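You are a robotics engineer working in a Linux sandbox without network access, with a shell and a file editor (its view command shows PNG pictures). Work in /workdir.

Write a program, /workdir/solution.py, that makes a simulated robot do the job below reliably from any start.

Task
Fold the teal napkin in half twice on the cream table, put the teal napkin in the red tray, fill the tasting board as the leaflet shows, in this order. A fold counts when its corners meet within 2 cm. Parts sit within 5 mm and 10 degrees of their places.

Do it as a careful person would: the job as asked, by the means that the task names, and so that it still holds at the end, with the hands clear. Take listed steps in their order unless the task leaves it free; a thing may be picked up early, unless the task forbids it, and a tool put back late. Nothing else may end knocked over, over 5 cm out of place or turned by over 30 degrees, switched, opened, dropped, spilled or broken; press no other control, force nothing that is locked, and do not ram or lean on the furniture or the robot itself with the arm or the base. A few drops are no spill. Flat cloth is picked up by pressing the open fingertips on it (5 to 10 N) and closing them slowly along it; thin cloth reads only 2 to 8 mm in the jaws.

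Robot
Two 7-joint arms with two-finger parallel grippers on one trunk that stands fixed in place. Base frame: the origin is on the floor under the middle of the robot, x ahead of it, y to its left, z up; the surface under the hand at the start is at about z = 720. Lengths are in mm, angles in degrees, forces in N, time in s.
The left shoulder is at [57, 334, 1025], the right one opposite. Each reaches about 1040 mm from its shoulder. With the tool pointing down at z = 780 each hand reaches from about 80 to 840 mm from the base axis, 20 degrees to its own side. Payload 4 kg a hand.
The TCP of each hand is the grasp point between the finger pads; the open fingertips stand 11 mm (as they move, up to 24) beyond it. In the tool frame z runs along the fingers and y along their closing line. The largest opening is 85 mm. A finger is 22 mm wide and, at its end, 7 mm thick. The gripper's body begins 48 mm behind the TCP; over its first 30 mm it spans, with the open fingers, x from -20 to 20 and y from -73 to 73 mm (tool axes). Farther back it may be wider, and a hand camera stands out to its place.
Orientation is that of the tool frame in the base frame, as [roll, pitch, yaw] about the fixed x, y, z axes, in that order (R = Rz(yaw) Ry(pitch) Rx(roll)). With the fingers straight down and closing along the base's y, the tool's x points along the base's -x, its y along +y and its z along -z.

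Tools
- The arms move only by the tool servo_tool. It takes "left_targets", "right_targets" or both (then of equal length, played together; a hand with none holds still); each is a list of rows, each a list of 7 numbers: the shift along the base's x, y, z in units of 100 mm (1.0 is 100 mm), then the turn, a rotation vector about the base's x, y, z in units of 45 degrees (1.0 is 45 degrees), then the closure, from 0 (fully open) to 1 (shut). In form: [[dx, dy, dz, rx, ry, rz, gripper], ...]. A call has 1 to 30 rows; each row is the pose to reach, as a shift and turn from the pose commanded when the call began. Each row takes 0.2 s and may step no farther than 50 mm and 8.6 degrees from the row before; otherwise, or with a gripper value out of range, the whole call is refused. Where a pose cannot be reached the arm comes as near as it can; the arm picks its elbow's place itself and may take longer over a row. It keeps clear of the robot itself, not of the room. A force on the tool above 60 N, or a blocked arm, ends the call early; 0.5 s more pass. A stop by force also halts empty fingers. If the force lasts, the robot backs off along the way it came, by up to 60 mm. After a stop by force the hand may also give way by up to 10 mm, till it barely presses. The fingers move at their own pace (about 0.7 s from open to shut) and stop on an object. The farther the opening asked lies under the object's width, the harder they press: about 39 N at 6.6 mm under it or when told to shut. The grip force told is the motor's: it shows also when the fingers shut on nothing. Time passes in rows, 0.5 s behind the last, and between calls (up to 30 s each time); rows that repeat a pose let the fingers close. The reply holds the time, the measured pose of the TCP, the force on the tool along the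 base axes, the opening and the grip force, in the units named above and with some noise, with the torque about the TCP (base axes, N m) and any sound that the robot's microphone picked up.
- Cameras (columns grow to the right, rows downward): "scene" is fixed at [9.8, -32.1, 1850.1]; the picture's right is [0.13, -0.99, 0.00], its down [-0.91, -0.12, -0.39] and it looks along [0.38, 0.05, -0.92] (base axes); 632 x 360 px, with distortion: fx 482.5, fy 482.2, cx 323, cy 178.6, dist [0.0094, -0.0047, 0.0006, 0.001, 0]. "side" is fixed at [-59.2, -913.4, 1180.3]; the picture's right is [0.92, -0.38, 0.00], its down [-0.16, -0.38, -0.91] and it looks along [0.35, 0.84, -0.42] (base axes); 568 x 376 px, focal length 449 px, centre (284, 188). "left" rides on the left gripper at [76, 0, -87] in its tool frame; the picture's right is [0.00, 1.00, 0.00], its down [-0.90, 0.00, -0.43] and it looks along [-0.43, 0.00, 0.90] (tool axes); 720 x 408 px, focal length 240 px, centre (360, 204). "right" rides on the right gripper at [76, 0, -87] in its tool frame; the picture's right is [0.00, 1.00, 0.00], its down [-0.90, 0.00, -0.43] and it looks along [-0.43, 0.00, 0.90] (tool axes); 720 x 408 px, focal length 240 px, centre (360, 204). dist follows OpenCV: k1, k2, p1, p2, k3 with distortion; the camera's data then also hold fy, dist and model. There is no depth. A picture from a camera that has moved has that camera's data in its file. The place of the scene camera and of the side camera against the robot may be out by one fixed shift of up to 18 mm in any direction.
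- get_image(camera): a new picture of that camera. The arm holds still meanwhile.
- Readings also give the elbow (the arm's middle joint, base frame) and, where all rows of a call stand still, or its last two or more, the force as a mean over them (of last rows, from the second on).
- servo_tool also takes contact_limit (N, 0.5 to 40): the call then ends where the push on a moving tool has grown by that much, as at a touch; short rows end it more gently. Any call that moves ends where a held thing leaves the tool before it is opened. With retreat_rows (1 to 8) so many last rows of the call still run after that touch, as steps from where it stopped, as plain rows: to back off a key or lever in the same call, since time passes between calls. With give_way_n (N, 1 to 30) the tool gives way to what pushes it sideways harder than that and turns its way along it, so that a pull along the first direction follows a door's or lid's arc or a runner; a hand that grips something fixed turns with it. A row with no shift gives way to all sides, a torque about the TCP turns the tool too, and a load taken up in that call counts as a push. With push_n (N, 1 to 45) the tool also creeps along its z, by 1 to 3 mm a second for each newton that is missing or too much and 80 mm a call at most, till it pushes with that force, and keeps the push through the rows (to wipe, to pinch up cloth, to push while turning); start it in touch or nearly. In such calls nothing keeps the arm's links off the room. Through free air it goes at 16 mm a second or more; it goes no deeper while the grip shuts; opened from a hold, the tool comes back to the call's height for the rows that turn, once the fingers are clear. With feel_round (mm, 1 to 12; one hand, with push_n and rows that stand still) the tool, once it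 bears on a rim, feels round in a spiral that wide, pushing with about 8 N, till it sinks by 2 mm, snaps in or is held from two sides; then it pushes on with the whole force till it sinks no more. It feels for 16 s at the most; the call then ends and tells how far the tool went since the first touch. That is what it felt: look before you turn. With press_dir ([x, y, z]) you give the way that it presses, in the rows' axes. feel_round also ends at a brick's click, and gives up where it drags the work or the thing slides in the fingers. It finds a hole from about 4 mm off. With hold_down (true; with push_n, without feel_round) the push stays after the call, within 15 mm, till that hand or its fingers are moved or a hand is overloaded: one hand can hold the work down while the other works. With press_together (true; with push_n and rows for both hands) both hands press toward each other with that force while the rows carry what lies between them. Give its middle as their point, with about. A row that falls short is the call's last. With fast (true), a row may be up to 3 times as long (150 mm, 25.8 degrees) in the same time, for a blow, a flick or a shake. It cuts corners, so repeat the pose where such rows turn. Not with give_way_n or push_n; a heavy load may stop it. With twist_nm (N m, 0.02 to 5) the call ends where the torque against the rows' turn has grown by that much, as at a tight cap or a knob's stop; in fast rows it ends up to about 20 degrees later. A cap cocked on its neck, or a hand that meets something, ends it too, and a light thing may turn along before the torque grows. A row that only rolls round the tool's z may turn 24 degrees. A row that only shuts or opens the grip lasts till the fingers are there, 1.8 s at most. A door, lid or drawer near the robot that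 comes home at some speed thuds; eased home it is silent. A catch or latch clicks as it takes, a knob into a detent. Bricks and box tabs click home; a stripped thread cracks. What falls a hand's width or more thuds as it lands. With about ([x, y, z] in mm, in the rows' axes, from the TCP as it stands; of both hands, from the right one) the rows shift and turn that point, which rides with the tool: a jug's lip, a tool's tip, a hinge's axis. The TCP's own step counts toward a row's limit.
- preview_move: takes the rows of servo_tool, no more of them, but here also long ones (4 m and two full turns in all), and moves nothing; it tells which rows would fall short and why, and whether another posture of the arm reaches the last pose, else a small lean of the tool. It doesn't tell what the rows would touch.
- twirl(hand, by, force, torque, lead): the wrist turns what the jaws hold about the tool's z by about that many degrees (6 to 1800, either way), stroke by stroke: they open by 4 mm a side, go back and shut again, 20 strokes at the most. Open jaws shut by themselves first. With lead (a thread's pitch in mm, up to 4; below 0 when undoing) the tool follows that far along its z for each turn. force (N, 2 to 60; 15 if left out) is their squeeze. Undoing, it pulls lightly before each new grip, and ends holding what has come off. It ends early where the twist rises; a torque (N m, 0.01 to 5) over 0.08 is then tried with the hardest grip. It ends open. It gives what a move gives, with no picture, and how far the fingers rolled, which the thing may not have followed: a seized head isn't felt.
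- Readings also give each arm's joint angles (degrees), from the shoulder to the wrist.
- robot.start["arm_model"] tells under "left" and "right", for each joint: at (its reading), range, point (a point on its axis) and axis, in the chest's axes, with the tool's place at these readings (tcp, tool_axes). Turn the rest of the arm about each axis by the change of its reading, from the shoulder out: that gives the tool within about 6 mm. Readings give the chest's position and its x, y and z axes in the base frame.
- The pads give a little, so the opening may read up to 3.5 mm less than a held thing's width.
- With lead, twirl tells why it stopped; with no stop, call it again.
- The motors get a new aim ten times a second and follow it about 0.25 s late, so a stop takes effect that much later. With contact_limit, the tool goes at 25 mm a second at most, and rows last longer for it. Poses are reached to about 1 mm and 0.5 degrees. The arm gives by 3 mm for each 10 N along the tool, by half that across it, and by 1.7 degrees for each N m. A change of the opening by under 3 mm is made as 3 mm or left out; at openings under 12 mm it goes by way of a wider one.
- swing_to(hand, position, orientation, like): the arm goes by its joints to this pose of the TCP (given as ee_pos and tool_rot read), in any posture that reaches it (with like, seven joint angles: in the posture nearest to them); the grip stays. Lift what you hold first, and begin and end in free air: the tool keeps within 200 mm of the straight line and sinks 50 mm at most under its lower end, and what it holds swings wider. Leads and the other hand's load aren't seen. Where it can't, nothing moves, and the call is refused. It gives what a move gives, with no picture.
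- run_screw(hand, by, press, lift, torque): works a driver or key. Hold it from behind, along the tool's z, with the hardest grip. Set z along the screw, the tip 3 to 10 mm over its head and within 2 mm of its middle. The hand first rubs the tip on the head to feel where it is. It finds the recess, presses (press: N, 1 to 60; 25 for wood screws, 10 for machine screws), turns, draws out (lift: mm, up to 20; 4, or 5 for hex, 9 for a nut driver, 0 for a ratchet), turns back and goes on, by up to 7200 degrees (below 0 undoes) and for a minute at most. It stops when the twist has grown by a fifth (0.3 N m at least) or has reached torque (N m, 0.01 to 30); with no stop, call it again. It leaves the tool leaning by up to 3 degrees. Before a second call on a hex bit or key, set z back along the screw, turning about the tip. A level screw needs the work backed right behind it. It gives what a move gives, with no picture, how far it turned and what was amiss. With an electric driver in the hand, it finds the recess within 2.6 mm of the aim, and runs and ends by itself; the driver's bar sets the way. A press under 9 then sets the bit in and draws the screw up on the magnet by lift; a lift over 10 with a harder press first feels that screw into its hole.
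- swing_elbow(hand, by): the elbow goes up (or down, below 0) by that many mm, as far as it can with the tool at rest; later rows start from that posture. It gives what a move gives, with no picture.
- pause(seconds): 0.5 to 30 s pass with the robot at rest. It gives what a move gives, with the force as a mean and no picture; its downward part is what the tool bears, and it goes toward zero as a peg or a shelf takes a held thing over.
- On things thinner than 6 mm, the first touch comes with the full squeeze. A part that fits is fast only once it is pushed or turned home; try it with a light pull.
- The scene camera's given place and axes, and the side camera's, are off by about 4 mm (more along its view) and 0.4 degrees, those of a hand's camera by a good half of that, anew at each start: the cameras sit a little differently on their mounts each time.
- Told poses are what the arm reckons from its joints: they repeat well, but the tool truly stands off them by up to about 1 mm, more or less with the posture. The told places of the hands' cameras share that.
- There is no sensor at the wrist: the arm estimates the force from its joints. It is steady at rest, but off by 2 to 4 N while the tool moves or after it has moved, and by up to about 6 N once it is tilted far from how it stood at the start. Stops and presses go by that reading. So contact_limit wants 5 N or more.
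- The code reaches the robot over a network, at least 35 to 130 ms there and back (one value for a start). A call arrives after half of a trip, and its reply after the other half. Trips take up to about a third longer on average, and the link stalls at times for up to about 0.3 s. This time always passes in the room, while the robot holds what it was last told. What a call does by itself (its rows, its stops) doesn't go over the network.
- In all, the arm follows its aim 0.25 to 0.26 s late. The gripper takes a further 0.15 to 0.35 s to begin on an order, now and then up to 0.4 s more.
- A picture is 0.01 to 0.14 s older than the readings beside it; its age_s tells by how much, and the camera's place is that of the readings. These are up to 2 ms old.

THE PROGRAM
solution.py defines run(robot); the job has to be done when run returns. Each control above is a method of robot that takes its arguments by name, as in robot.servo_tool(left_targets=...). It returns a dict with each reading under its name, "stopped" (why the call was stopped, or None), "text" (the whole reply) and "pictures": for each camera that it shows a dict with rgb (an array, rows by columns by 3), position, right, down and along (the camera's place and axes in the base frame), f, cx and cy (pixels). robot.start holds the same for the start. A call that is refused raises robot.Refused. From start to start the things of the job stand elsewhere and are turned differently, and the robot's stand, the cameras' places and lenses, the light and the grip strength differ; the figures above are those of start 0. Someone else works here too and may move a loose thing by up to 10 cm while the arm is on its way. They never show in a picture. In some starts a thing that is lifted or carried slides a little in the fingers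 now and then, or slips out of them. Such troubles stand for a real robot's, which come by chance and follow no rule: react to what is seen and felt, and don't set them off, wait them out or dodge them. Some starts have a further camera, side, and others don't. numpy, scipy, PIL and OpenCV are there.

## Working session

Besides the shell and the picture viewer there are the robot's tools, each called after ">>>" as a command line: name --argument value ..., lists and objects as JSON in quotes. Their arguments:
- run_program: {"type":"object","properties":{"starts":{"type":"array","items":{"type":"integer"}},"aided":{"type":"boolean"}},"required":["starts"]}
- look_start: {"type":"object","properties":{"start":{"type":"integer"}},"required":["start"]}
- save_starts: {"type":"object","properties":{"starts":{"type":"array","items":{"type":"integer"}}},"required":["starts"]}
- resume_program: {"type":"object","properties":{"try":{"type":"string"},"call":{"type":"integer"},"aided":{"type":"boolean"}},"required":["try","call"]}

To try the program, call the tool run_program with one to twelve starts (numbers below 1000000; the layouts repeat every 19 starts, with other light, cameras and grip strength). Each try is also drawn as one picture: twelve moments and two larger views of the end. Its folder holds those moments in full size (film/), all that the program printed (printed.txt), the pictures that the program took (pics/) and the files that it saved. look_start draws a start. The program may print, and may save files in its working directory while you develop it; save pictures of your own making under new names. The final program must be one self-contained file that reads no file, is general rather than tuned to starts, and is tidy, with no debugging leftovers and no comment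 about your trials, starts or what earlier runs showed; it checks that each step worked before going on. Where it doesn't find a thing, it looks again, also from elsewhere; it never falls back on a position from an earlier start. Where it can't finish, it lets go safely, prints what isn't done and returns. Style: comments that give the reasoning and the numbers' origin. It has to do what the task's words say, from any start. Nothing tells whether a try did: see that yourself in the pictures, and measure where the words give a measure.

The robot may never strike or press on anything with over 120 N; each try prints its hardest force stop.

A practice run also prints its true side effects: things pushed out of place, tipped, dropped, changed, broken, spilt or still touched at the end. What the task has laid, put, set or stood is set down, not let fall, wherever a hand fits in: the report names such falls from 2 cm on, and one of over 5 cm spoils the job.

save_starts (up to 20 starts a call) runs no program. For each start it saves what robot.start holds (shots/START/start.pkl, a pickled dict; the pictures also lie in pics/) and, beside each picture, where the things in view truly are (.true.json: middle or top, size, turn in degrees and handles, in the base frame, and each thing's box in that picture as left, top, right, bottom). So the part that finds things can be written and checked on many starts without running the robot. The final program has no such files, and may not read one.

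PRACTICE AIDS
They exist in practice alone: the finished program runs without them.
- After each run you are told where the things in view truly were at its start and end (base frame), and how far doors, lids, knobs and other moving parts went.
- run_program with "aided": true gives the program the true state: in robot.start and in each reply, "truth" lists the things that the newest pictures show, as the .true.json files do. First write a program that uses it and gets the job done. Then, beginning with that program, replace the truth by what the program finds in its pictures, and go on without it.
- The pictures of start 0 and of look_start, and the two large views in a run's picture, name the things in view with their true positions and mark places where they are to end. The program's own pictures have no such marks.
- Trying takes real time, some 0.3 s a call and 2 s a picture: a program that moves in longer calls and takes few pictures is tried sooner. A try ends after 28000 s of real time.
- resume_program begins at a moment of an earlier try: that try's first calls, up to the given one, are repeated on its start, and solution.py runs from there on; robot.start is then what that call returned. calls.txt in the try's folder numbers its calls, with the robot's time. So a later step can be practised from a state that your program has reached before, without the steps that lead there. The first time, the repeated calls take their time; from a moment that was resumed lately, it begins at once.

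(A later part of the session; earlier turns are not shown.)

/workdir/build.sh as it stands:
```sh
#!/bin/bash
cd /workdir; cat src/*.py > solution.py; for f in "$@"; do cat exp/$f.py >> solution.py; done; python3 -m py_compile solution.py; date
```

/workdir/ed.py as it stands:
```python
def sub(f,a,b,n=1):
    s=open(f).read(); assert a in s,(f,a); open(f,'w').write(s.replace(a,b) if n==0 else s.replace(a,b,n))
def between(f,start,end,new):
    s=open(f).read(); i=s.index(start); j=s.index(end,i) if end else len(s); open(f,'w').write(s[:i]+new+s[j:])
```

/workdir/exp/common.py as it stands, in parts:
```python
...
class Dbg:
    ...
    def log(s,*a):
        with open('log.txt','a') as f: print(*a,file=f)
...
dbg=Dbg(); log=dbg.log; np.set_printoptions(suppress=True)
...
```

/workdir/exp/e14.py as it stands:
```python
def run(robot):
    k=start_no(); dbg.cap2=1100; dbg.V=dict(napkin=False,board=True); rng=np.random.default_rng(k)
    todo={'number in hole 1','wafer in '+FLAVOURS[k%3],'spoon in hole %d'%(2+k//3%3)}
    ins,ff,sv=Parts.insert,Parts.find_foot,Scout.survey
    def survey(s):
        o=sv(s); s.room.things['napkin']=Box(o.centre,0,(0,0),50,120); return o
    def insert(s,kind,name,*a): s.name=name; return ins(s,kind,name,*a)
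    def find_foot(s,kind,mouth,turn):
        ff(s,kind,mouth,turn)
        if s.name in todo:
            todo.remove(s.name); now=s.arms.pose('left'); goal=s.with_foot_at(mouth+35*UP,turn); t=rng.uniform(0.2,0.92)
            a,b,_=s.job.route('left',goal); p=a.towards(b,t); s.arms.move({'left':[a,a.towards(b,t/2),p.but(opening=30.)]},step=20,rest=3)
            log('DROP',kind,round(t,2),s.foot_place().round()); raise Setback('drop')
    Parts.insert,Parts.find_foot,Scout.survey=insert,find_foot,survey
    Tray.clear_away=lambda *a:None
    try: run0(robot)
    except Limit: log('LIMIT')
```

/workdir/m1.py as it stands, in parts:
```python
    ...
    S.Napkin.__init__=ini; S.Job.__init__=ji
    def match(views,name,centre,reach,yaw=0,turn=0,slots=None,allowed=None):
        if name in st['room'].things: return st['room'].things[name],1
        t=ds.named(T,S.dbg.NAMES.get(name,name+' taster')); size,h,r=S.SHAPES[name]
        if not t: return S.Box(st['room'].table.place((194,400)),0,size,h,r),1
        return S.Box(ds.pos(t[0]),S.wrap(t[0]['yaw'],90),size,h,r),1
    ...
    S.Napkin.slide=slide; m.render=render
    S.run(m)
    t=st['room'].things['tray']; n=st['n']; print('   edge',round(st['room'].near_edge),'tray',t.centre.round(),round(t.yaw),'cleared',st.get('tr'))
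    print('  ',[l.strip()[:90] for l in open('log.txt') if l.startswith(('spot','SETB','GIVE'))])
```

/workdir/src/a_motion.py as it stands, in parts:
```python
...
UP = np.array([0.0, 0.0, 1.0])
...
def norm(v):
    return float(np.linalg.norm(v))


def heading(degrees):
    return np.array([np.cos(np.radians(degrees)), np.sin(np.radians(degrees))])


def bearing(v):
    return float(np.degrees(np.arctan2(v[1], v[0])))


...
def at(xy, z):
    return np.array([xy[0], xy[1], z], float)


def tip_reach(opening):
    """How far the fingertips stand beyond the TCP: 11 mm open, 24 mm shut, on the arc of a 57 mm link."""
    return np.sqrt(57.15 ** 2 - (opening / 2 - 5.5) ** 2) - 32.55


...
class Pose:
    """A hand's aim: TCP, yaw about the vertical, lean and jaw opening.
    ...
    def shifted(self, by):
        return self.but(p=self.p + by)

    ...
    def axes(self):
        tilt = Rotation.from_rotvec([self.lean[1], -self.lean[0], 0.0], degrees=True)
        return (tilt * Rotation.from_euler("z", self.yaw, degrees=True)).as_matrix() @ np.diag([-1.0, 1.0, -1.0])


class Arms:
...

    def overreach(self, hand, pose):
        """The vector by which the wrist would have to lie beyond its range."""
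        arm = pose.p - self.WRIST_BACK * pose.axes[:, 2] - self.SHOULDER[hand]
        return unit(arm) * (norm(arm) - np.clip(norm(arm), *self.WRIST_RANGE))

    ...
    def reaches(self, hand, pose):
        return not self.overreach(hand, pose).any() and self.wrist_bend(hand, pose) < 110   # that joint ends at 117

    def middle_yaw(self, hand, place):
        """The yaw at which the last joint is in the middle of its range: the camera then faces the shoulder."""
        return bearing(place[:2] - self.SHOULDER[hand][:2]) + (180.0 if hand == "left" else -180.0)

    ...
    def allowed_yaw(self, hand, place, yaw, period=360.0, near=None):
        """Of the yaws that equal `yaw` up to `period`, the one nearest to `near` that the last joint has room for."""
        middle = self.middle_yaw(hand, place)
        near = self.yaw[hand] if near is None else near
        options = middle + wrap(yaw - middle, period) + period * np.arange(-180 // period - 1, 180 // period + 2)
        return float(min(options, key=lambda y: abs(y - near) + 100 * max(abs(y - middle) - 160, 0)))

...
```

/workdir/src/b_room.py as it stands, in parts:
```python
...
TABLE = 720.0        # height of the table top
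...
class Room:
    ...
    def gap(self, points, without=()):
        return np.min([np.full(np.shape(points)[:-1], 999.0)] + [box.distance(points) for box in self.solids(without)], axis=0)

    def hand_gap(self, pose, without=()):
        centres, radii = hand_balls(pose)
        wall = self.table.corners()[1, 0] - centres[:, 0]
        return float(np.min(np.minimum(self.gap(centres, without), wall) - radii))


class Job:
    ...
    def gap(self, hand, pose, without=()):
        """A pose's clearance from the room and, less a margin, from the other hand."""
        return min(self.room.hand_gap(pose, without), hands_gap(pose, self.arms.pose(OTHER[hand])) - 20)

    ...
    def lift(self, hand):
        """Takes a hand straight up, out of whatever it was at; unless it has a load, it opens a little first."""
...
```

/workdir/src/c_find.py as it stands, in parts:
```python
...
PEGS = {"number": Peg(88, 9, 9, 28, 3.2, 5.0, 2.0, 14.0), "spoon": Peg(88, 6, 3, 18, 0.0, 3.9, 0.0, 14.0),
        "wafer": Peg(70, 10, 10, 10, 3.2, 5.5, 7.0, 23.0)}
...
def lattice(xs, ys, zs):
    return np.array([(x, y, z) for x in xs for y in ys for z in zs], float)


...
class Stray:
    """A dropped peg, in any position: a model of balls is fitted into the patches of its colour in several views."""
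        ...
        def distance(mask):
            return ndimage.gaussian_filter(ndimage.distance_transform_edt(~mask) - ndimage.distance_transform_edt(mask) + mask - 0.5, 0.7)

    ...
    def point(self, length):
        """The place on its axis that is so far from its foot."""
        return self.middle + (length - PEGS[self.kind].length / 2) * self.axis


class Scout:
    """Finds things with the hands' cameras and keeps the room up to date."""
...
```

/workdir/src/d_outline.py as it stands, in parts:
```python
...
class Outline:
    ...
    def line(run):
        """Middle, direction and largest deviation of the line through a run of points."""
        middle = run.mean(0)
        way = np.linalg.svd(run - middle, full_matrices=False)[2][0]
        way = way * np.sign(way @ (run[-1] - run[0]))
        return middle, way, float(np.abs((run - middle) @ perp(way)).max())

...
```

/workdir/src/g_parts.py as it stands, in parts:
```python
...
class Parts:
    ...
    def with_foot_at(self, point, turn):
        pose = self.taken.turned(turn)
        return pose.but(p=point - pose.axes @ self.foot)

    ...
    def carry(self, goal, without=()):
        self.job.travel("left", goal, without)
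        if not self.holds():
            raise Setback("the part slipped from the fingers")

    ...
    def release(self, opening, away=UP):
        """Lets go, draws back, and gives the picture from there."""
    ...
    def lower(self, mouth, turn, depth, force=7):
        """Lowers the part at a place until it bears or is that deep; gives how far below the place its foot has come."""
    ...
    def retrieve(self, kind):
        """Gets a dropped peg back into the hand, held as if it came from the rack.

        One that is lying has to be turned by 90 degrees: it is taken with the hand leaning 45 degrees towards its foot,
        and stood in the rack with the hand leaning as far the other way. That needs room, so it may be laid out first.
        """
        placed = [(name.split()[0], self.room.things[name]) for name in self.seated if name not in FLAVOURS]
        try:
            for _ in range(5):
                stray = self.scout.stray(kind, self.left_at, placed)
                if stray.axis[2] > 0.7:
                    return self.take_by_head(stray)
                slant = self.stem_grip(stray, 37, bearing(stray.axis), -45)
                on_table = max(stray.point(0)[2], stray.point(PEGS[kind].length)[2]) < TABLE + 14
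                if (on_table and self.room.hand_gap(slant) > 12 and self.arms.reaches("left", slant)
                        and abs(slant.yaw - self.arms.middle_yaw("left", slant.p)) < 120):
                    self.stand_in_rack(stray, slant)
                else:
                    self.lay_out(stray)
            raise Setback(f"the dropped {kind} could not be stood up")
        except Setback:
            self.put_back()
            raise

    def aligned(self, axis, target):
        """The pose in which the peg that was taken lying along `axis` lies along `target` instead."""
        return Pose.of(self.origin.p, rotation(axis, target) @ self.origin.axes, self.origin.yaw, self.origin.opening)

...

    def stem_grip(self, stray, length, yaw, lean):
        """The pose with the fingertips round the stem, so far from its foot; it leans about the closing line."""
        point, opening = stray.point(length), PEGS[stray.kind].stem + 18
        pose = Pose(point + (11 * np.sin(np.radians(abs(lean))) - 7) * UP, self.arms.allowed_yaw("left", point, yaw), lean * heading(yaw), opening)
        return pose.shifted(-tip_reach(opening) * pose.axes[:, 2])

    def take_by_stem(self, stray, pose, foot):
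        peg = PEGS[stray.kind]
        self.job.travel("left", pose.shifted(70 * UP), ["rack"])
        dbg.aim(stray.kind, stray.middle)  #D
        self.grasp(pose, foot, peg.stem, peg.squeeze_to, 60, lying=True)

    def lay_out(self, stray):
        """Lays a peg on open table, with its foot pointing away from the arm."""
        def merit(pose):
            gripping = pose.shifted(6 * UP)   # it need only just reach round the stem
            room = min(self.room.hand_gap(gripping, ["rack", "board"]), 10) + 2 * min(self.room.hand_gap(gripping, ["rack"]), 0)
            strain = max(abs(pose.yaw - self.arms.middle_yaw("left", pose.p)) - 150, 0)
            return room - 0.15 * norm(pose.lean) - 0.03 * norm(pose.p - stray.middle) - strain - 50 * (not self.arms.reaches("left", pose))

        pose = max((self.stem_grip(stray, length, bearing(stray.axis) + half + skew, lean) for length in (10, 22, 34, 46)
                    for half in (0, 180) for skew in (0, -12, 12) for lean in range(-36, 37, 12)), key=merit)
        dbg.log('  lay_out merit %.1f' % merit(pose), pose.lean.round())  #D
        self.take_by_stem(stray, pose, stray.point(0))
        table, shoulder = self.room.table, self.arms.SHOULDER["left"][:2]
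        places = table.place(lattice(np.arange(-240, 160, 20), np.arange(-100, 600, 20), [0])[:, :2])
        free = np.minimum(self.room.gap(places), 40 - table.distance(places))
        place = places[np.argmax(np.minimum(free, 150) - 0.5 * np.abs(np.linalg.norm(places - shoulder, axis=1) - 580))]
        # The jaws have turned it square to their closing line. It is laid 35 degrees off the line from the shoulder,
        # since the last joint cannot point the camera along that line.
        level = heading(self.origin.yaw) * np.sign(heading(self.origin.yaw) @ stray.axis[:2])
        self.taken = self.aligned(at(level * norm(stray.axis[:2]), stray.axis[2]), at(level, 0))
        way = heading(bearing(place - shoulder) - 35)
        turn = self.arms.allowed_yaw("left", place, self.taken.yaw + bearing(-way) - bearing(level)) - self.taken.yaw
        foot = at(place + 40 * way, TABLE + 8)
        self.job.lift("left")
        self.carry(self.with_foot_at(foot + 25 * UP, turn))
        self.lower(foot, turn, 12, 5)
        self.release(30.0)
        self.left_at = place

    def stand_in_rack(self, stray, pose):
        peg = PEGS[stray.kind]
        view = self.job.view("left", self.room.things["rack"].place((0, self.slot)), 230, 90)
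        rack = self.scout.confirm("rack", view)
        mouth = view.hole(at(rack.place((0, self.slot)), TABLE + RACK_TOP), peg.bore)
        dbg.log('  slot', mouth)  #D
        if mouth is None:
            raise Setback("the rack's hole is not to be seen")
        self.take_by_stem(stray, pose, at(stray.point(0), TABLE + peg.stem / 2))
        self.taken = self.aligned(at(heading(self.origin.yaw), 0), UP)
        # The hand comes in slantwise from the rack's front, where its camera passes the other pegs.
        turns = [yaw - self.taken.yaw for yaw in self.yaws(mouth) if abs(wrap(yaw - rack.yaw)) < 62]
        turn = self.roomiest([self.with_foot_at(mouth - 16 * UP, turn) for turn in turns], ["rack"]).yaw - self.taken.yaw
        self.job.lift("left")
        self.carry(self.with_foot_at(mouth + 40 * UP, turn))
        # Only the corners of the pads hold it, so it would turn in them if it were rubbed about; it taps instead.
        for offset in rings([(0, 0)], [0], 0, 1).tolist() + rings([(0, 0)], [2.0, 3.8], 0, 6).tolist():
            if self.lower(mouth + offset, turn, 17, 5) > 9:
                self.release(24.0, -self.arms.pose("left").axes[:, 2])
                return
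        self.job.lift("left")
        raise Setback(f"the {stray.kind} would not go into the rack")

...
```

```bash
cd /workdir; sed -i '1i run0=run; Arms=X\nDbg.now=lambda s:time.strftime("%M:%S")' exp/e14.py
sed -i 's/def match(views,name,centre,reach,yaw=0,turn=0,slots=None,allowed=None):/def match(views,room,name,centre,reach,yaw=0,turn=0):/; s/def grasp(s,pose,foot,w,\*r): m.part=w; O\[.gr.\](s,pose,foot,w,\*r)/def grasp(s,pose,foot,w,*r,**k): m.part=w; O["gr"](s,pose,foot,w,*r,**k)/' m1.py
./build.sh common e14; cat mock.py; cat > m2.py <<'EOF'
# mock of the stray recovery
src=open('/workdir/m1.py').read()
src=src.replace("    S.run(m)\n","""    rng=np.random.default_rng(K); lay={}
    def stray(s,kind,place,placed):
        o=S.Stray.__new__(S.Stray); o.kind=kind; o.misfit=0
        pa=[f for f in __import__('inspect').stack() if f.function=='retrieve'][0].frame.f_locals
        if pa['_']==0:
            a=rng.uniform(0,360); tilt=rng.choice([90,90,90,75,20]); o.axis=S.at(S.heading(a)*np.sin(np.radians(tilt)),np.cos(np.radians(tilt))); o.middle=S.at(place,724+44*o.axis[2])
        else:
            sh=np.array([57,334]); a=S.bearing(place-sh)-35+180; o.axis=S.at(S.heading(a),0); o.middle=S.at(place,724)
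        o.across=S.at(S.heading(a+90),0); S.log('STRAY',kind,o.middle.round(),o.axis.round(2)); return o
    S.Scout.stray=stray
    S.run(m)
""").replace("('spot','SETB','GIVE')","('SETB','GIVE','STRAY','  lay_out')")
exec(src)
EOF
timeout 500 python3 m2.py 1950 1951 1952 1954 1955 2>&1 | cut -c1-900
```

```text
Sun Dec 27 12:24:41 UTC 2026
"""Kinematic stand-in for the robot: catches exceptions, refused rows, unreachable poses and hand collisions."""
import sys,pickle,inspect,os,numpy as np,cv2
from scipy.spatial.transform import Rotation as R
import solution as S, tr
class Refused(Exception): pass
class Mock:
    Refused=Refused
    def __init__(s,k):
        s.start=pickle.load(open(f'/workdir/shots/{k}/start.pkl','rb')); s.start['truth']=tr.truth(k); s.r={k:v for k,v in s.start.items() if k!='pictures'}
        s.r['text']=''; s.r['stopped']=None; s.poly=None; s.warn=set(); s.render=None
    def rot(s,h): return R.from_euler('xyz',s.r[h+'_tool_rot'],degrees=True)
    def put(s,h,p,q): s.r[h+'_ee_pos']=list(p); s.r[h+'_tool_rot']=list(q.as_euler('xyz',degrees=True))
    def swing_to(s,hand,position,orientation,like=None):
        s.put(hand,position,R.from_euler('xyz',orientation,degrees=True)); s.r[hand+'_joint angles']=like[:6]+[90 if hand=='left' else 116]; return dict(s.r)
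    def pause(s,seconds): s.r['clock']+=seconds; return dict(s.r)
    def where(s): return '<'.join(f.function for f in inspect.stack(0)[2:12] if f.function not in('call','play','move','go','carry','run','<module>','servo_tool'))
    def servo_tool(s,left_targets=None,right_targets=None,**o):
        T={h:t for h,t in(('left',left_targets),('right',right_targets)) if t}; base={h:(np.array(s.r[h+'_ee_pos']),s.rot(h)) for h in T}
        assert len({len(t) for t in T.values()})==1
        n=len(next(iter(T.values()))); assert 1<=n<=30
        for i in range(n):
            for h,t in T.items():
                p=base[h][0]+100*np.array(t[i][:3]); q=R.from_rotvec(45*np.array(t[i][3:6]),degrees=True)*base[h][1]
                k=3 if o.get('fast') else 1
                if np.linalg.norm(p-s.r[h+'_ee_pos'])>50*k or np.degrees((q*s.rot(h).inv()).magnitude())>8.6*k: raise Refused(f'row {i} too long {h} {p} {s.r[h+"_ee_pos"]}')
                s.put(h,p,q); w=getattr(s,'part',2) if h=='left' else 2; s.r[h+'_grip_width']=max(85*(1-t[i][6]),w); s.r[h+'_finger_force']=30*(85*(1-t[i][6])<w)
                if h=='left' and t[i][6]<0.02: s.part=2
                d=np.linalg.norm(p-310*q.as_matrix()[:,2]-S.Arms.SHOULDER[h])
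                if not 265<d<731: s.note(f'REACH {h} {d:.0f}')
            a=S.dbg.a
            if a is not None:
                P={}
                for h in S.HANDS:
                    old=a.reply; a.reply=s.r; P[h]=a.pose(h); P[h].opening=s.r[h+'_grip_width']; a.reply=old
                g=S.hands_gap(P['left'],P['right'])
                if g<6: s.note(f'HANDS {g:.0f}')
                if getattr(s,'room',None) and s.room.table:
                    for h in T:
                        g=s.room.hand_gap(P[h],[n for n,b in s.room.things.items() if n in S.FLAVOURS+('rack','tray') and b.distance(P[h].p[:2])<(12 if n=='tray' else 0) and not any(f.function in('pinch','trail','iron') for f in inspect.stack(0))]) if s.room.hand_gap(P[h])<2 else 9
                        if g<2: s.note(f'ROOM {h} {g:.0f}')
        if a is not None:
            for h in T:
                e=a.yaw[h]-a.middle_yaw(h,np.array(s.r[h+'_ee_pos']))
                if abs(e)>166: s.note(f'YAW {h} {e:.0f}')
        s.r['clock']=round(s.r['clock']+0.2*n+0.6,1); return dict(s.r)
    def note(s,t):
        w=s.where(); k=(t.rsplit(' ',1)[0],w)
        if k not in s.warn: s.warn.add(k); print('   ',t,w)
    def get_image(s,camera):
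        if camera not in S.HANDS: return {'pictures':{camera:s.start['pictures']['scene']}}
        A=s.rot(camera).as_matrix(); pic=dict(position=s.r[camera+'_ee_pos']+A@[76,0,-87],right=A@[0,1,0],down=A@[-.902,0,-.431],along=A@[-.431,0,.902],f=240,cx=360,cy=204,rgb=np.zeros((408,720,3),np.uint8)+np.uint8([200,190,160]))
        poly=s.render([f.function for f in inspect.stack()]) if s.render else None
        if poly is not None:
            v=S.View(pic); pts=np.concatenate([np.linspace(a,b,40) for a,b in zip(poly,np.roll(poly,-1,0))])
            cv2.fillPoly(pic['rgb'],[np.clip(v.pixels(np.c_[pts,np.full(len(pts),721)]),-3000,3000).astype(np.int32)],(30,125,125))
        return {'pictures':{camera:pic}}
start 1950
    ROOM left -2 grasp<grasp<take_peg<insert
    ROOM left 1 grasp<grasp<take_by_stem<lay_out<retrieve
    ROOM left 0 grasp<grasp<take_by_stem<lay_out
    ROOM left -9 travel<take_by_stem<lay_out<retrieve
    ROOM left -8 lift<lay_out<retrieve<take_peg<insert
    ROOM left -13 travel<lay_out<retrieve
    ROOM left -29 lower<lower<lay_out<retrieve
    ROOM left -29 lower<lower<lay_out<retrieve<take_peg
    ROOM left -29 release<lay_out<retrieve<take_peg<insert
Not done: wafer in vanilla: the dropped wafer could not be stood up
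   edge 200 tray [ 534. -298.] 3 cleared None
   ['SETBACK drop', 'STRAY number [386. 424. 724.] [-0.04 -1.    0.  ]', 'lay_out merit 8.9 [-0. -0.]', 'STRAY number [645.  80. 724.] [-0.52  0.85  0.  ]', 'lay_out merit 9.5 [-0.  0.]', 'STRAY number [645.  80. 724.] [-0.52  0.85  0.  ]', 'lay_out merit 9.5 [-0.  0.]', 'STRAY number [645.  80. 724.] [-0.52  0.85  0.  ]', 'lay_out merit 9.5 [-0.  0.]', 'STRAY number [645.  80. 724.] [-0.52  0.85  0.  ]', 'lay_out merit 9.5 [-0.  0.]', 'SETBACK the dropped number could not be stood up', 'STRAY number [645.  80. 765.] [-0.27  0.21  0.94]', 'SETBACK drop', 'STRAY wafer [334. 408. 724.] [1.   0.08 0.  ]', 'lay_out merit -45.6 [-36.   5.]', 'STRAY wafer [645.  80. 724.] [-0.52  0.85  0.  ]', 'lay_out merit 9.5 [-0.  0.]', 'STRAY wafer [645.  80. 724.] [-0.52  0.85  0.  ]', 'lay_out merit 9.5 [-0.  0.]', 'STRAY wafer [645.  80. 724.] [-0.52  0.85  0.  ]', 'lay_out merit 9.5 [-0.  0.]', 'STRAY
start 1951
    ROOM left -2 grasp<grasp<take_peg<insert
    ROOM left 2 grasp<grasp<take_by_stem<lay_out
    ROOM left 2 grasp<grasp<take_by_stem<lay_out<retrieve
    ROOM left -17 release<stand_in_rack<retrieve<take_peg<insert
    ROOM left -8 travel<take_by_stem<lay_out<retrieve
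    ROOM left -17 lift<lay_out<retrieve<take_peg<insert
    REACH left 734 travel<lay_out<retrieve
    REACH left 770 lower<lower<lay_out<retrieve
    REACH left 770 lower<lower<lay_out<retrieve<take_peg
    REACH left 771 release<lay_out<retrieve<take_peg<insert
    REACH left 741 travel<take_by_stem<lay_out<retrieve
Not done: wafer in strawberry: the dropped wafer could not be stood up; spoon in hole 4: the dropped spoon could not be stood up
   edge 200 tray [ 446. -395.] 36 cleared None
   ['SETBACK drop', 'STRAY number [416. 331. 765.] [-0.28  0.2   0.94]', 'SETBACK drop', 'STRAY wafer [361. 216. 735.] [-0.91  0.31  0.26]', 'lay_out merit -2.7 [-31.  19.]', 'STRAY wafer [ 265. -200.  724.] [0.24 0.97 0.  ]', 'lay_out merit 9.5 [0. 0.]', 'STRAY wafer [ 265. -200.  724.] [0.24 0.97 0.  ]', 'lay_out merit 9.5 [0. 0.]', 'STRAY wafer [ 265. -200.  724.] [0.24 0.97 0.  ]', 'lay_out merit 9.5 [0. 0.]', 'STRAY wafer [ 265. -200.  724.] [0.24 0.97 0.  ]', 'lay_out merit 9.5 [0. 0.]', 'SETBACK the dropped wafer could not be stood up', 'STRAY wafer [ 265. -200.  724.] [ 0.24 -0.97  0.  ]', 'lay_out merit 9.5 [-0.  0.]', 'STRAY wafer [ 265. -200.  724.] [0.24 0.97 0.  ]', 'lay_out merit 9.5 [0. 0.]', 'STRAY wafer [ 265. -200.  724.] [0.24 0.97 0.  ]', 'lay_out merit 9.5 [0. 0.]', 'STRAY wafer [ 265. -200.  724.] [0.24 0.97 0.  ]', 'lay_out merit 9.5 [0. 0.]', 'STRAY wafer [ 265. -
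start 1952
    ROOM left -2 grasp<grasp<take_peg<insert
    ROOM left 1 grasp<grasp<take_by_stem<lay_out<retrieve
    ROOM left -12 grasp<grasp<take_by_stem<lay_out
    ROOM left 1 lower<lower<lay_out<retrieve<take_peg
    ROOM left -5 release<lay_out<retrieve<take_peg<insert
    ROOM left -4 lower<lower<lay_out<retrieve
Not done: spoon in hole 4: the dropped spoon could not be stood up
   edge 200 tray [ 465. -477.] -16 cleared None
   ['SETBACK drop', 'STRAY number [367. 337. 735.] [ 0.71 -0.66  0.26]', 'lay_out merit -0.7 [ 0. -0.]', 'STRAY number [565.  20. 724.] [-0.4   0.92  0.  ]', 'lay_out merit 9.5 [-0.  0.]', 'STRAY number [565.  20. 724.] [-0.4   0.92  0.  ]', 'lay_out merit 9.5 [-0.  0.]', 'STRAY number [565.  20. 724.] [-0.4   0.92  0.  ]', 'lay_out merit 9.5 [-0.  0.]', 'STRAY number [565.  20. 724.] [-0.4   0.92  0.  ]', 'lay_out merit 9.5 [-0.  0.]', 'SETBACK the dropped number could not be stood up', 'STRAY number [565.  20. 765.] [0.28 0.19 0.94]', 'SETBACK drop', 'STRAY wafer [338. 146. 765.] [0.06 0.34 0.94]', 'SETBACK drop', 'STRAY spoon [433.  90. 724.] [ 0.95 -0.3   0.  ]', 'lay_out merit 9.5 [-0.  0.]', 'STRAY spoon [565.  20. 724.] [-0.4   0.92  0.  ]', 'lay_out merit 9.5 [-0.  0.]', 'STRAY spoon [565.  20. 724.] [-0.4   0.92  0.  ]', 'lay_out merit 9.5 [-0.  0.]', 'STRAY spoon [565.  20. 724
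start 1954
    ROOM left -2 grasp<grasp<take_peg<insert
    ROOM left -1 grasp<grasp<take_by_stem<lay_out<retrieve
    ROOM left -13 grasp<grasp<take_by_stem<lay_out
    ROOM left 2 lower<lower<stand_in_rack<retrieve<take_peg
    ROOM left 2 release<stand_in_rack<retrieve<take_peg<insert
    ROOM left 1 travel<take_by_stem<lay_out<retrieve
    ROOM left -5 lift<lay_out<retrieve<take_peg<insert
    ROOM left 1 travel<lay_out<retrieve
    ROOM left -1 lower<lower<lay_out<retrieve
    ROOM left -13 lower<lower<lay_out<retrieve<take_peg
    ROOM left -23 release<lay_out<retrieve<take_peg<insert
    ROOM left -6 lift<recover<recover<retry<fill
   edge 300 tray [ 628. -392.] 22 cleared None
   ['SETBACK drop', 'STRAY number [476. 332. 724.] [ 0.74 -0.67  0.  ]', 'lay_out merit -16.1 [-18.  16.]', 'STRAY number [605. 480. 724.] [-0.94  0.34  0.  ]', 'STRAY number [636.  80. 724.] [-0.52  0.85  0.  ]', 'lay_out merit 1.2 [-0.  0.]', 'STRAY number [605. 480. 724.] [-0.94  0.34  0.  ]', 'STRAY number [636.  80. 724.] [-0.52  0.85  0.  ]', 'lay_out merit 1.2 [-0.  0.]', 'SETBACK the dropped number could not be stood up', 'STRAY number [605. 480. 724.] [ 0.48 -0.88  0.  ]', 'lay_out merit 9.5 [ 0. -0.]', 'STRAY number [605. 480. 724.] [-0.94  0.34  0.  ]', 'STRAY number [636.  80. 724.] [-0.52  0.85  0.  ]', 'lay_out merit 1.2 [-0.  0.]', 'STRAY number [605. 480. 724.] [-0.94  0.34  0.  ]', 'STRAY number [636.  80. 724.] [-0.52  0.85  0.  ]', 'lay_out merit 1.2 [-0.  0.]', 'SETBACK the dropped number could not be stood up', 'STRAY number [605. 480. 724.] [-0.75  0.66  0.  ]', 'ST
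start 1955
    ROOM left -2 grasp<grasp<take_peg<insert
    ROOM left 1 grasp<grasp<take_by_stem<lay_out<retrieve
    ROOM left -7 grasp<grasp<take_by_stem<lay_out
    ROOM left -17 release<stand_in_rack<retrieve<take_peg<insert
    ROOM left -8 travel<take_by_stem<lay_out<retrieve
    ROOM left -16 lift<lay_out<retrieve<take_peg<insert
    ROOM left -7 lift<recover<recover<retry<fill
Not done: spoon in hole 2: the dropped spoon could not be stood up
   edge 350 tray [ 627. -420.] -12 cleared None
   ['SETBACK drop', 'STRAY number [584. 247. 765.] [0.16 0.3  0.94]', 'SETBACK drop', 'STRAY wafer [498.  92. 735.] [ 0.42 -0.87  0.26]', 'lay_out merit -4.0 [-22.  28.]', 'STRAY wafer [635. 430. 724.] [-0.9   0.43  0.  ]', 'STRAY wafer [690. 302. 724.] [-0.79  0.61  0.  ]', 'lay_out merit -32.7 [ 23. -28.]', 'STRAY wafer [635. 430. 724.] [-0.9   0.43  0.  ]', 'STRAY wafer [690. 302. 724.] [-0.79  0.61  0.  ]', 'lay_out merit -32.7 [ 23. -28.]', 'SETBACK the dropped wafer could not be stood up', 'STRAY wafer [635. 430. 765.] [ 0.34 -0.07  0.94]', 'SETBACK drop', 'STRAY spoon [531. 221. 724.] [-1.   -0.09  0.  ]', 'lay_out merit 9.4 [-0.  0.]', 'STRAY spoon [635. 430. 724.] [-0.9   0.43  0.  ]', 'STRAY spoon [704. 102. 724.] [-0.58  0.82  0.  ]', 'lay_out merit -55.7 [ 0. -0.]', 'STRAY spoon [635. 430. 724.] [-0.9   0.43  0.  ]', 'STRAY spoon [704. 102. 724.] [-0.58  0.82  0.  ]', 'lay_ou
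```

```bash
cd /workdir; cat > /tmp/e.py <<'EOF'
from ed import *
f='src/g_parts.py'
between(f,'                slant = self.stem_grip(stray, 37','                    self.stand_in_rack(stray, slant)','''                slant = self.slant_grip(kind, stray.point(0), stray.axis)
                on_table = max(stray.point(0)[2], stray.point(PEGS[kind].length)[2]) < TABLE + 14
                if on_table and min(self.room.hand_gap(slant) - 8, self.leeway(slant)) > 0:
''')
between(f,'    def stem_grip(self','    def take_by_stem','''    def stem_grip(self, kind, point, yaw, lean):
        """The pose with the fingertips round a point of the stem; it leans about the closing line."""
        opening = PEGS[kind].stem + 18
        pose = Pose(point + (11 * np.sin(np.radians(abs(lean))) - 7) * UP, self.arms.allowed_yaw("left", point, yaw), lean * heading(yaw), opening)
        return pose.shifted(-tip_reach(opening) * pose.axes[:, 2])

    def slant_grip(self, kind, foot, axis):
        return self.stem_grip(kind, foot + 37 * axis, bearing(axis), -45)

    def leeway(self, pose):
        """The degrees that are left to the last joint; far below 0 if a pose, or one above it, is out of reach."""
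        reached = all(self.arms.reaches("left", pose.shifted(rise * UP)) for rise in (0, 60))
        return 150 - abs(pose.yaw - self.arms.middle_yaw("left", pose.p)) - 100 * (not reached)

''')
between(f,'    def lay_out(self','    def stand_in_rack','''    def lay_out(self, stray):
        """Lays a peg on open table, turned so that the leaning hand gets at it."""
        def merit(pose):
            gripping = pose.shifted(6 * UP)   # it need only just reach round the stem
            room = min(self.room.hand_gap(gripping, ["rack", "board"]), 10) + 2 * min(self.room.hand_gap(gripping, ["rack"]), 0)
            return room - 0.15 * norm(pose.lean) - 0.03 * norm(pose.p - stray.middle) + min(self.leeway(pose), 0)

        def laid(place, angle):
            foot = at(place - 40 * heading(angle), TABLE + 8)
            return foot, self.arms.allowed_yaw("left", place, self.taken.yaw + angle - bearing(level)) - self.taken.yaw

        def ease(place, angle):
            foot, turn = laid(place, angle)
            poses = self.with_foot_at(foot, turn), self.slant_grip(stray.kind, foot, at(heading(angle), 0))
            return min(min(self.room.hand_gap(pose), self.leeway(pose), 45) for pose in poses) - 0.01 * norm(place - stray.middle[:2])

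        pose = max((self.stem_grip(stray.kind, stray.point(length), bearing(stray.axis) + half + skew, lean)
                    for length in (10, 22, 34, 46) for half in (0, 180) for skew in (0, -12, 12) for lean in range(-36, 37, 12)), key=merit)
        dbg.log('  lay_out merit %.1f' % merit(pose), pose.lean.round())  #D
        self.take_by_stem(stray, pose, stray.point(0))
        # The jaws have turned it square to their closing line.
        level = heading(self.origin.yaw) * np.sign(heading(self.origin.yaw) @ stray.axis[:2])
        self.taken = self.aligned(at(level * norm(stray.axis[:2]), stray.axis[2]), at(level, 0))
        self.job.lift("left")
        places = self.room.table.place(lattice(np.arange(-220, 180, 40), np.arange(-160, 600, 40), [0])[:, :2])
        places = places[np.argsort(-np.minimum(self.room.gap(places), -self.room.table.distance(places)).clip(max=80), kind="stable")[:70]]
        place, angle = max(((place, angle) for place in places for angle in range(0, 360, 30)), key=lambda choice: ease(*choice))
        dbg.log('  lay_out ease %.1f' % ease(place, angle), place, angle); dbg.ang = angle  #D
        foot, turn = laid(place, angle)
        self.carry(self.with_foot_at(foot + 25 * UP, turn))
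        self.lower(foot, turn, 12, 5)
        self.release(30.0)
        self.left_at = place

''')
sub('m2.py',"sh=np.array([57,334]); a=S.bearing(place-sh)-35+180; o.axis=S.at(S.heading(a),0); o.middle=S.at(place,724)","a=getattr(S.dbg,'ang',0); o.axis=S.at(S.heading(a),0) if s.room.things['rack'].distance(place)>0 else S.UP; o.middle=S.at(place,724+47*o.axis[2])")
sub(f,'''places = places[np.argsort(-np.minimum(self.room.gap(places), -self.room.table.distance(places)).clip(max=80), kind="stable")[:70]]''','''free = np.minimum(self.room.gap(places), -self.room.table.distance(places))
        places = places[free >= min(70, np.percentile(free, 90))]''')
EOF
PYTHONPATH=. python3 /tmp/e.py; ./build.sh common e14; time timeout 550 python3 m2.py 1950 1951 1952 1954 1955 1958 2>&1 | cut -c1-700
```

```text
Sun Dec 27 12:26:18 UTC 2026
start 1950
    ROOM left -2 grasp<grasp<take_peg<insert
    ROOM left 1 grasp<grasp<take_by_stem<lay_out<retrieve
    ROOM left 0 grasp<grasp<take_by_stem<lay_out
    ROOM left 2 lower<lower<stand_in_rack<retrieve<take_peg
    ROOM left 2 release<stand_in_rack<retrieve<take_peg<insert
    REACH left 263 travel<take_by_head<retrieve<take_peg
    REACH left 252 grasp<grasp<take_by_head<retrieve
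    REACH left 261 travel<find_foot<find_foot
The job is done.
   edge 200 tray [ 534. -298.] 3 cleared None
   ['SETBACK drop', 'STRAY number [386. 424. 724.] [-0.04 -1.    0.  ]', 'lay_out merit 8.9 [-0. -0.]', 'lay_out ease 41.2 [285. 560.] 120', 'STRAY number [285. 560. 724.] [-0.5   0.87  0.  ]', 'STRAY number [554. 176. 771.] [0. 0. 1.]', 'SETBACK drop', 'STRAY wafer [334. 408. 765.] [-0.27  0.21  0.94]', 'SETBACK drop', 'STRAY spoon [411. 199. 724.] [1.   0.08 0.  ]', 'lay_out merit 9.5 [0. 0.]', 'lay_out ease 41.4 [405. 560.] 120', 'STRAY spoon [405. 560. 724.] [-0.5   0.87  0.  ]', 'STRAY spoon [544. 296. 771.] [0. 0. 1.]']
start 1951
    ROOM left -2 grasp<grasp<take_peg<insert
    ROOM left 2 grasp<grasp<take_by_stem<lay_out
    ROOM left 2 grasp<grasp<take_by_stem<lay_out<retrieve
    REACH left 236 travel<take_by_stem<stand_in_rack<retrieve
    REACH left 26 grasp<grasp<take_by_stem<stand_in_rack
    REACH left 43 grasp<grasp<take_by_stem<stand_in_rack<retrieve
    REACH left 29 lift<stand_in_rack<retrieve<take_peg<insert
    REACH left 69 travel<stand_in_rack<retrieve
    ROOM left 1 release<stand_in_rack<retrieve<take_peg<insert
The job is done.
   edge 200 tray [ 446. -395.] 36 cleared None
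   ['SETBACK drop', 'STRAY number [416. 331. 765.] [-0.28  0.2   0.94]', 'SETBACK drop', 'STRAY wafer [361. 216. 735.] [-0.91  0.31  0.26]', 'lay_out merit -2.7 [-31.  19.]', 'lay_out ease 42.4 [285. 460.] 210', 'STRAY wafer [285. 460. 724.] [-0.87 -0.5   0.  ]', 'STRAY wafer [555. 264. 771.] [0. 0. 1.]', 'SETBACK drop', 'STRAY spoon [408. 100. 724.] [ 0.24 -0.97  0.  ]', 'lay_out merit 9.5 [ 0. -0.]', 'lay_out ease 43.5 [285.  20.] 180', 'STRAY spoon [285.  20. 724.] [-1.  0.  0.]', 'STRAY spoon [549. 184. 771.] [0. 0. 1.]']
start 1952
    ROOM left -2 grasp<grasp<take_peg<insert
    ROOM left 2 grasp<grasp<take_by_stem<lay_out<retrieve
    ROOM left -11 grasp<grasp<take_by_stem<lay_out
    ROOM left -6 release<stand_in_rack<retrieve<take_peg<insert
The job is done.
   edge 200 tray [ 465. -477.] -16 cleared None
   ['SETBACK drop', 'STRAY number [367. 337. 735.] [ 0.71 -0.66  0.26]', 'lay_out merit -0.7 [ 9. -8.]', 'lay_out ease 44.2 [365. 420.] 120', 'STRAY number [365. 420. 724.] [-0.5   0.87  0.  ]', 'STRAY number [543. 112. 771.] [0. 0. 1.]', 'SETBACK drop', 'STRAY wafer [338. 146. 765.] [0.28 0.19 0.94]', 'SETBACK drop', 'STRAY spoon [433.  90. 765.] [0.06 0.34 0.94]']
start 1954
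    ROOM left -2 grasp<grasp<take_peg<insert
    ROOM left -1 grasp<grasp<take_by_stem<lay_out<retrieve
    ROOM left -13 grasp<grasp<take_by_stem<lay_out
    ROOM left 2 lower<lower<stand_in_rack<retrieve<take_peg
    ROOM left 2 release<stand_in_rack<retrieve<take_peg<insert
The job is done.
   edge 300 tray [ 628. -392.] 22 cleared None
   ['SETBACK drop', 'STRAY number [476. 332. 724.] [ 0.74 -0.67  0.  ]', 'lay_out merit -16.1 [-18.  16.]', 'lay_out ease 43.4 [385. 460.] 120', 'STRAY number [385. 460. 724.] [-0.5   0.87  0.  ]', 'STRAY number [636.  80. 771.] [0. 0. 1.]', 'SETBACK drop', 'STRAY wafer [499. 199. 724.] [ 0.48 -0.88  0.  ]', 'lay_out merit 9.4 [ 0. -0.]', 'lay_out ease 42.7 [545. 420.] 90', 'STRAY wafer [545. 420. 724.] [0. 1. 0.]', 'STRAY wafer [643. 280. 771.] [0. 0. 1.]', 'SETBACK drop', 'STRAY spoon [480. 271. 724.] [-0.75  0.66  0.  ]', 'lay_out merit 9.2 [-0.  0.]', 'lay_out ease 43.1 [505. 460.] 120', 'STRAY spoon [505. 460. 724.] [-0.5   0.87  0.  ]', 'STRAY spoon [637. 120. 771.] [0. 0. 1.]']
start 1955
    ROOM left -2 grasp<grasp<take_peg<insert
    ROOM left 1 grasp<grasp<take_by_stem<lay_out<retrieve
    ROOM left -7 grasp<grasp<take_by_stem<lay_out
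    ROOM left -12 release<stand_in_rack<retrieve<take_peg<insert
The job is done.
   edge 350 tray [ 627. -420.] -12 cleared None
   ['SETBACK drop', 'STRAY number [584. 247. 765.] [0.16 0.3  0.94]', 'SETBACK drop', 'STRAY wafer [498.  92. 735.] [ 0.42 -0.87  0.26]', 'lay_out merit -4.0 [-22.  28.]', 'lay_out ease 43.6 [435. -30.] 210', 'STRAY wafer [435. -30. 724.] [-0.87 -0.5   0.  ]', 'STRAY wafer [690. 302. 771.] [0. 0. 1.]', 'SETBACK drop', 'STRAY spoon [531. 221. 765.] [ 0.34 -0.07  0.94]']
start 1958
    ROOM left -2 grasp<grasp<take_peg<insert
    ROOM left -2 grasp<grasp<take_by_stem<lay_out<retrieve
    ROOM left -14 grasp<grasp<take_by_stem<lay_out
    ROOM left -17 release<stand_in_rack<retrieve<take_peg<insert
The job is done.
   edge 350 tray [ 736. -493.] -39 cleared None
   ['SETBACK drop', 'STRAY number [584. 258. 765.] [0.3  0.17 0.94]', 'SETBACK drop', 'STRAY wafer [481.  99. 765.] [0.34 0.06 0.94]', 'SETBACK drop', 'STRAY spoon [588. 118. 724.] [-0.99 -0.17  0.  ]', 'lay_out merit 9.5 [-0. -0.]', 'lay_out ease 42.1 [595. 410.] 180', 'STRAY spoon [595. 410. 724.] [-1.  0.  0.]', 'STRAY spoon [680. 135. 771.] [0. 0. 1.]']
real	0m29.537s
user	0m29.271s
sys	0m0.440s
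```

```bash
cd /workdir; cat > /tmp/e.py <<'EOF'
from ed import *
f='src/a_motion.py'
sub(f,'''    def overreach(self, hand, pose):
        """The vector by which the wrist would have to lie beyond its range."""
        arm = pose.p - self.WRIST_BACK * pose.axes[:, 2] - self.SHOULDER[hand]
''','''    def extension(self, hand, pose):
        """The vector from the shoulder to the wrist joint."""
        return pose.p - self.WRIST_BACK * pose.axes[:, 2] - self.SHOULDER[hand]

    def overreach(self, hand, pose):
        """The vector by which the wrist would have to lie beyond its range."""
        arm = self.extension(hand, pose)
''')
sub(f,'''        arm = pose.p - self.WRIST_BACK * pose.axes[:, 2] - self.SHOULDER[hand]
        way,''','''        arm = self.extension(hand, pose)
        way,''')
f='src/g_parts.py'
sub(f,'- 100 * (not reached)','- 200 * (not reached)')
sub(f,'''            return min(min(self.room.hand_gap(pose), self.leeway(pose), 45) for pose in poses) - 0.01 * norm(place - stray.middle[:2])
''','''            return min(min(self.room.hand_gap(pose), self.leeway(pose), 45) - 0.05 * abs(norm(self.arms.extension("left", pose)) - 500)
                       for pose in poses)
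''')
EOF
PYTHONPATH=. python3 /tmp/e.py; ./build.sh common e14; time timeout 550 python3 m2.py 1950 1951 1953 1956 1957 1958 2>&1 | grep -v ROOM| cut -c1-500
```

```text
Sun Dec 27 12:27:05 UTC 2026
start 1950
    REACH left 263 travel<take_by_head<retrieve<take_peg
    REACH left 252 grasp<grasp<take_by_head<retrieve
    REACH left 261 travel<find_foot<find_foot
The job is done.
   edge 200 tray [ 534. -298.] 3 cleared None
   ['SETBACK drop', 'STRAY number [386. 424. 724.] [-0.04 -1.    0.  ]', 'lay_out merit 8.9 [-0. -0.]', 'lay_out ease 42.1 [ 285. -160.] 180', 'STRAY number [ 285. -160.  724.] [-1.  0.  0.]', 'STRAY number [554. 176. 771.] [0. 0. 1.]', 'SETBACK drop', 'STRAY wafer [334. 408. 765.] [-0.27  0.21  0.94]', 'SETBACK drop', 'STRAY spoon [411. 199. 724.] [1.   0.08 0.  ]', 'lay_out merit 9.5 [0. 0.]', 'lay_out ease 42.9 [ 285. -160.] 180', 'STRAY spoon [ 285. -160.  724.] [-1.  0.  0.]', 'STRAY spoon 
start 1951
The job is done.
   edge 200 tray [ 446. -395.] 36 cleared None
   ['SETBACK drop', 'STRAY number [416. 331. 765.] [-0.28  0.2   0.94]', 'SETBACK drop', 'STRAY wafer [361. 216. 735.] [-0.91  0.31  0.26]', 'lay_out merit -2.7 [-31.  19.]', 'lay_out ease 34.6 [445. 460.] 90', 'STRAY wafer [445. 460. 724.] [0. 1. 0.]', 'STRAY wafer [555. 264. 771.] [0. 0. 1.]', 'SETBACK drop', 'STRAY spoon [408. 100. 724.] [ 0.24 -0.97  0.  ]', 'lay_out merit 9.5 [ 0. -0.]', 'lay_out ease 43.6 [525. 460.] 120', 'STRAY spoon [525. 460. 724.] [-0.5   0.87  0.  ]', 'STRAY spoon [5
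start 1953
    REACH left 260 grasp<grasp<take_by_head<retrieve
The job is done.
   edge 200 tray [ 582. -417.] -17 cleared None
   ['SETBACK drop', 'STRAY number [429. 310. 735.] [0.53 0.81 0.26]', 'lay_out merit 9.5 [0. 0.]', 'lay_out ease 40.0 [445. 460.] 120', 'STRAY number [445. 460. 724.] [-0.5   0.87  0.  ]', 'STRAY number [530.  50. 771.] [0. 0. 1.]', 'SETBACK drop', 'STRAY wafer [345. 303. 765.] [-0.22 -0.26  0.94]', 'SETBACK drop', 'STRAY spoon [394. 265. 735.] [-0.21 -0.94  0.26]', 'lay_out merit 7.6 [ 0. 12.]', 'lay_out ease 43.4 [525. 460.] 120', 'STRAY spoon [525. 460. 724.] [-0.5   0.87  0.  ]', 'STRAY spoo
start 1956
The job is done.
   edge 250 tray [ 596. -350.] 24 cleared None
   ['SETBACK drop', 'STRAY number [483. 293. 724.] [0.8  0.59 0.  ]', 'lay_out merit 9.5 [0. 0.]', 'lay_out ease 39.6 [ 335. -210.] 180', 'STRAY number [ 335. -210.  724.] [-1.  0.  0.]', 'STRAY number [586. 137. 771.] [0. 0. 1.]', 'SETBACK drop', 'STRAY wafer [428. 338. 724.] [0.22 0.98 0.  ]', 'lay_out merit -33.0 [ 0. 24.]', 'lay_out ease 36.0 [375. 510.] 150', 'STRAY wafer [375. 510. 724.] [-0.87  0.5   0.  ]', 'STRAY wafer [586. 297. 771.] [0. 0. 1.]', 'SETBACK drop', 'STRAY spoon [475. 223
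start 1957
The job is done.
   edge 200 tray [ 384. -403.] 6 cleared None
   ['SETBACK drop', 'STRAY number [380. 322. 735.] [ 0.47 -0.84  0.26]', 'lay_out merit -0.7 [  6. -10.]', 'lay_out ease 42.8 [285. -60.] 210', 'STRAY number [285. -60. 724.] [-0.87 -0.5   0.  ]', 'STRAY number [537. 117. 771.] [0. 0. 1.]', 'SETBACK drop', 'STRAY wafer [335. 227. 765.] [0.3  0.16 0.94]', 'SETBACK drop', 'STRAY spoon [434. 170. 724.] [1.  0.1 0. ]', 'lay_out merit 9.5 [-0. -0.]', 'lay_out ease 43.6 [525. 460.] 120', 'STRAY spoon [525. 460. 724.] [-0.5   0.87  0.  ]', 'STRAY spoon
start 1958
The job is done.
   edge 350 tray [ 736. -493.] -39 cleared None
   ['SETBACK drop', 'STRAY number [584. 258. 765.] [0.3  0.17 0.94]', 'SETBACK drop', 'STRAY wafer [481.  99. 765.] [0.34 0.06 0.94]', 'SETBACK drop', 'STRAY spoon [588. 118. 724.] [-0.99 -0.17  0.  ]', 'lay_out merit 9.5 [-0. -0.]', 'lay_out ease 43.8 [555. 410.] 120', 'STRAY spoon [555. 410. 724.] [-0.5   0.87  0.  ]', 'STRAY spoon [680. 135. 771.] [0. 0. 1.]']
real	0m32.101s
user	0m31.905s
sys	0m0.396s
```

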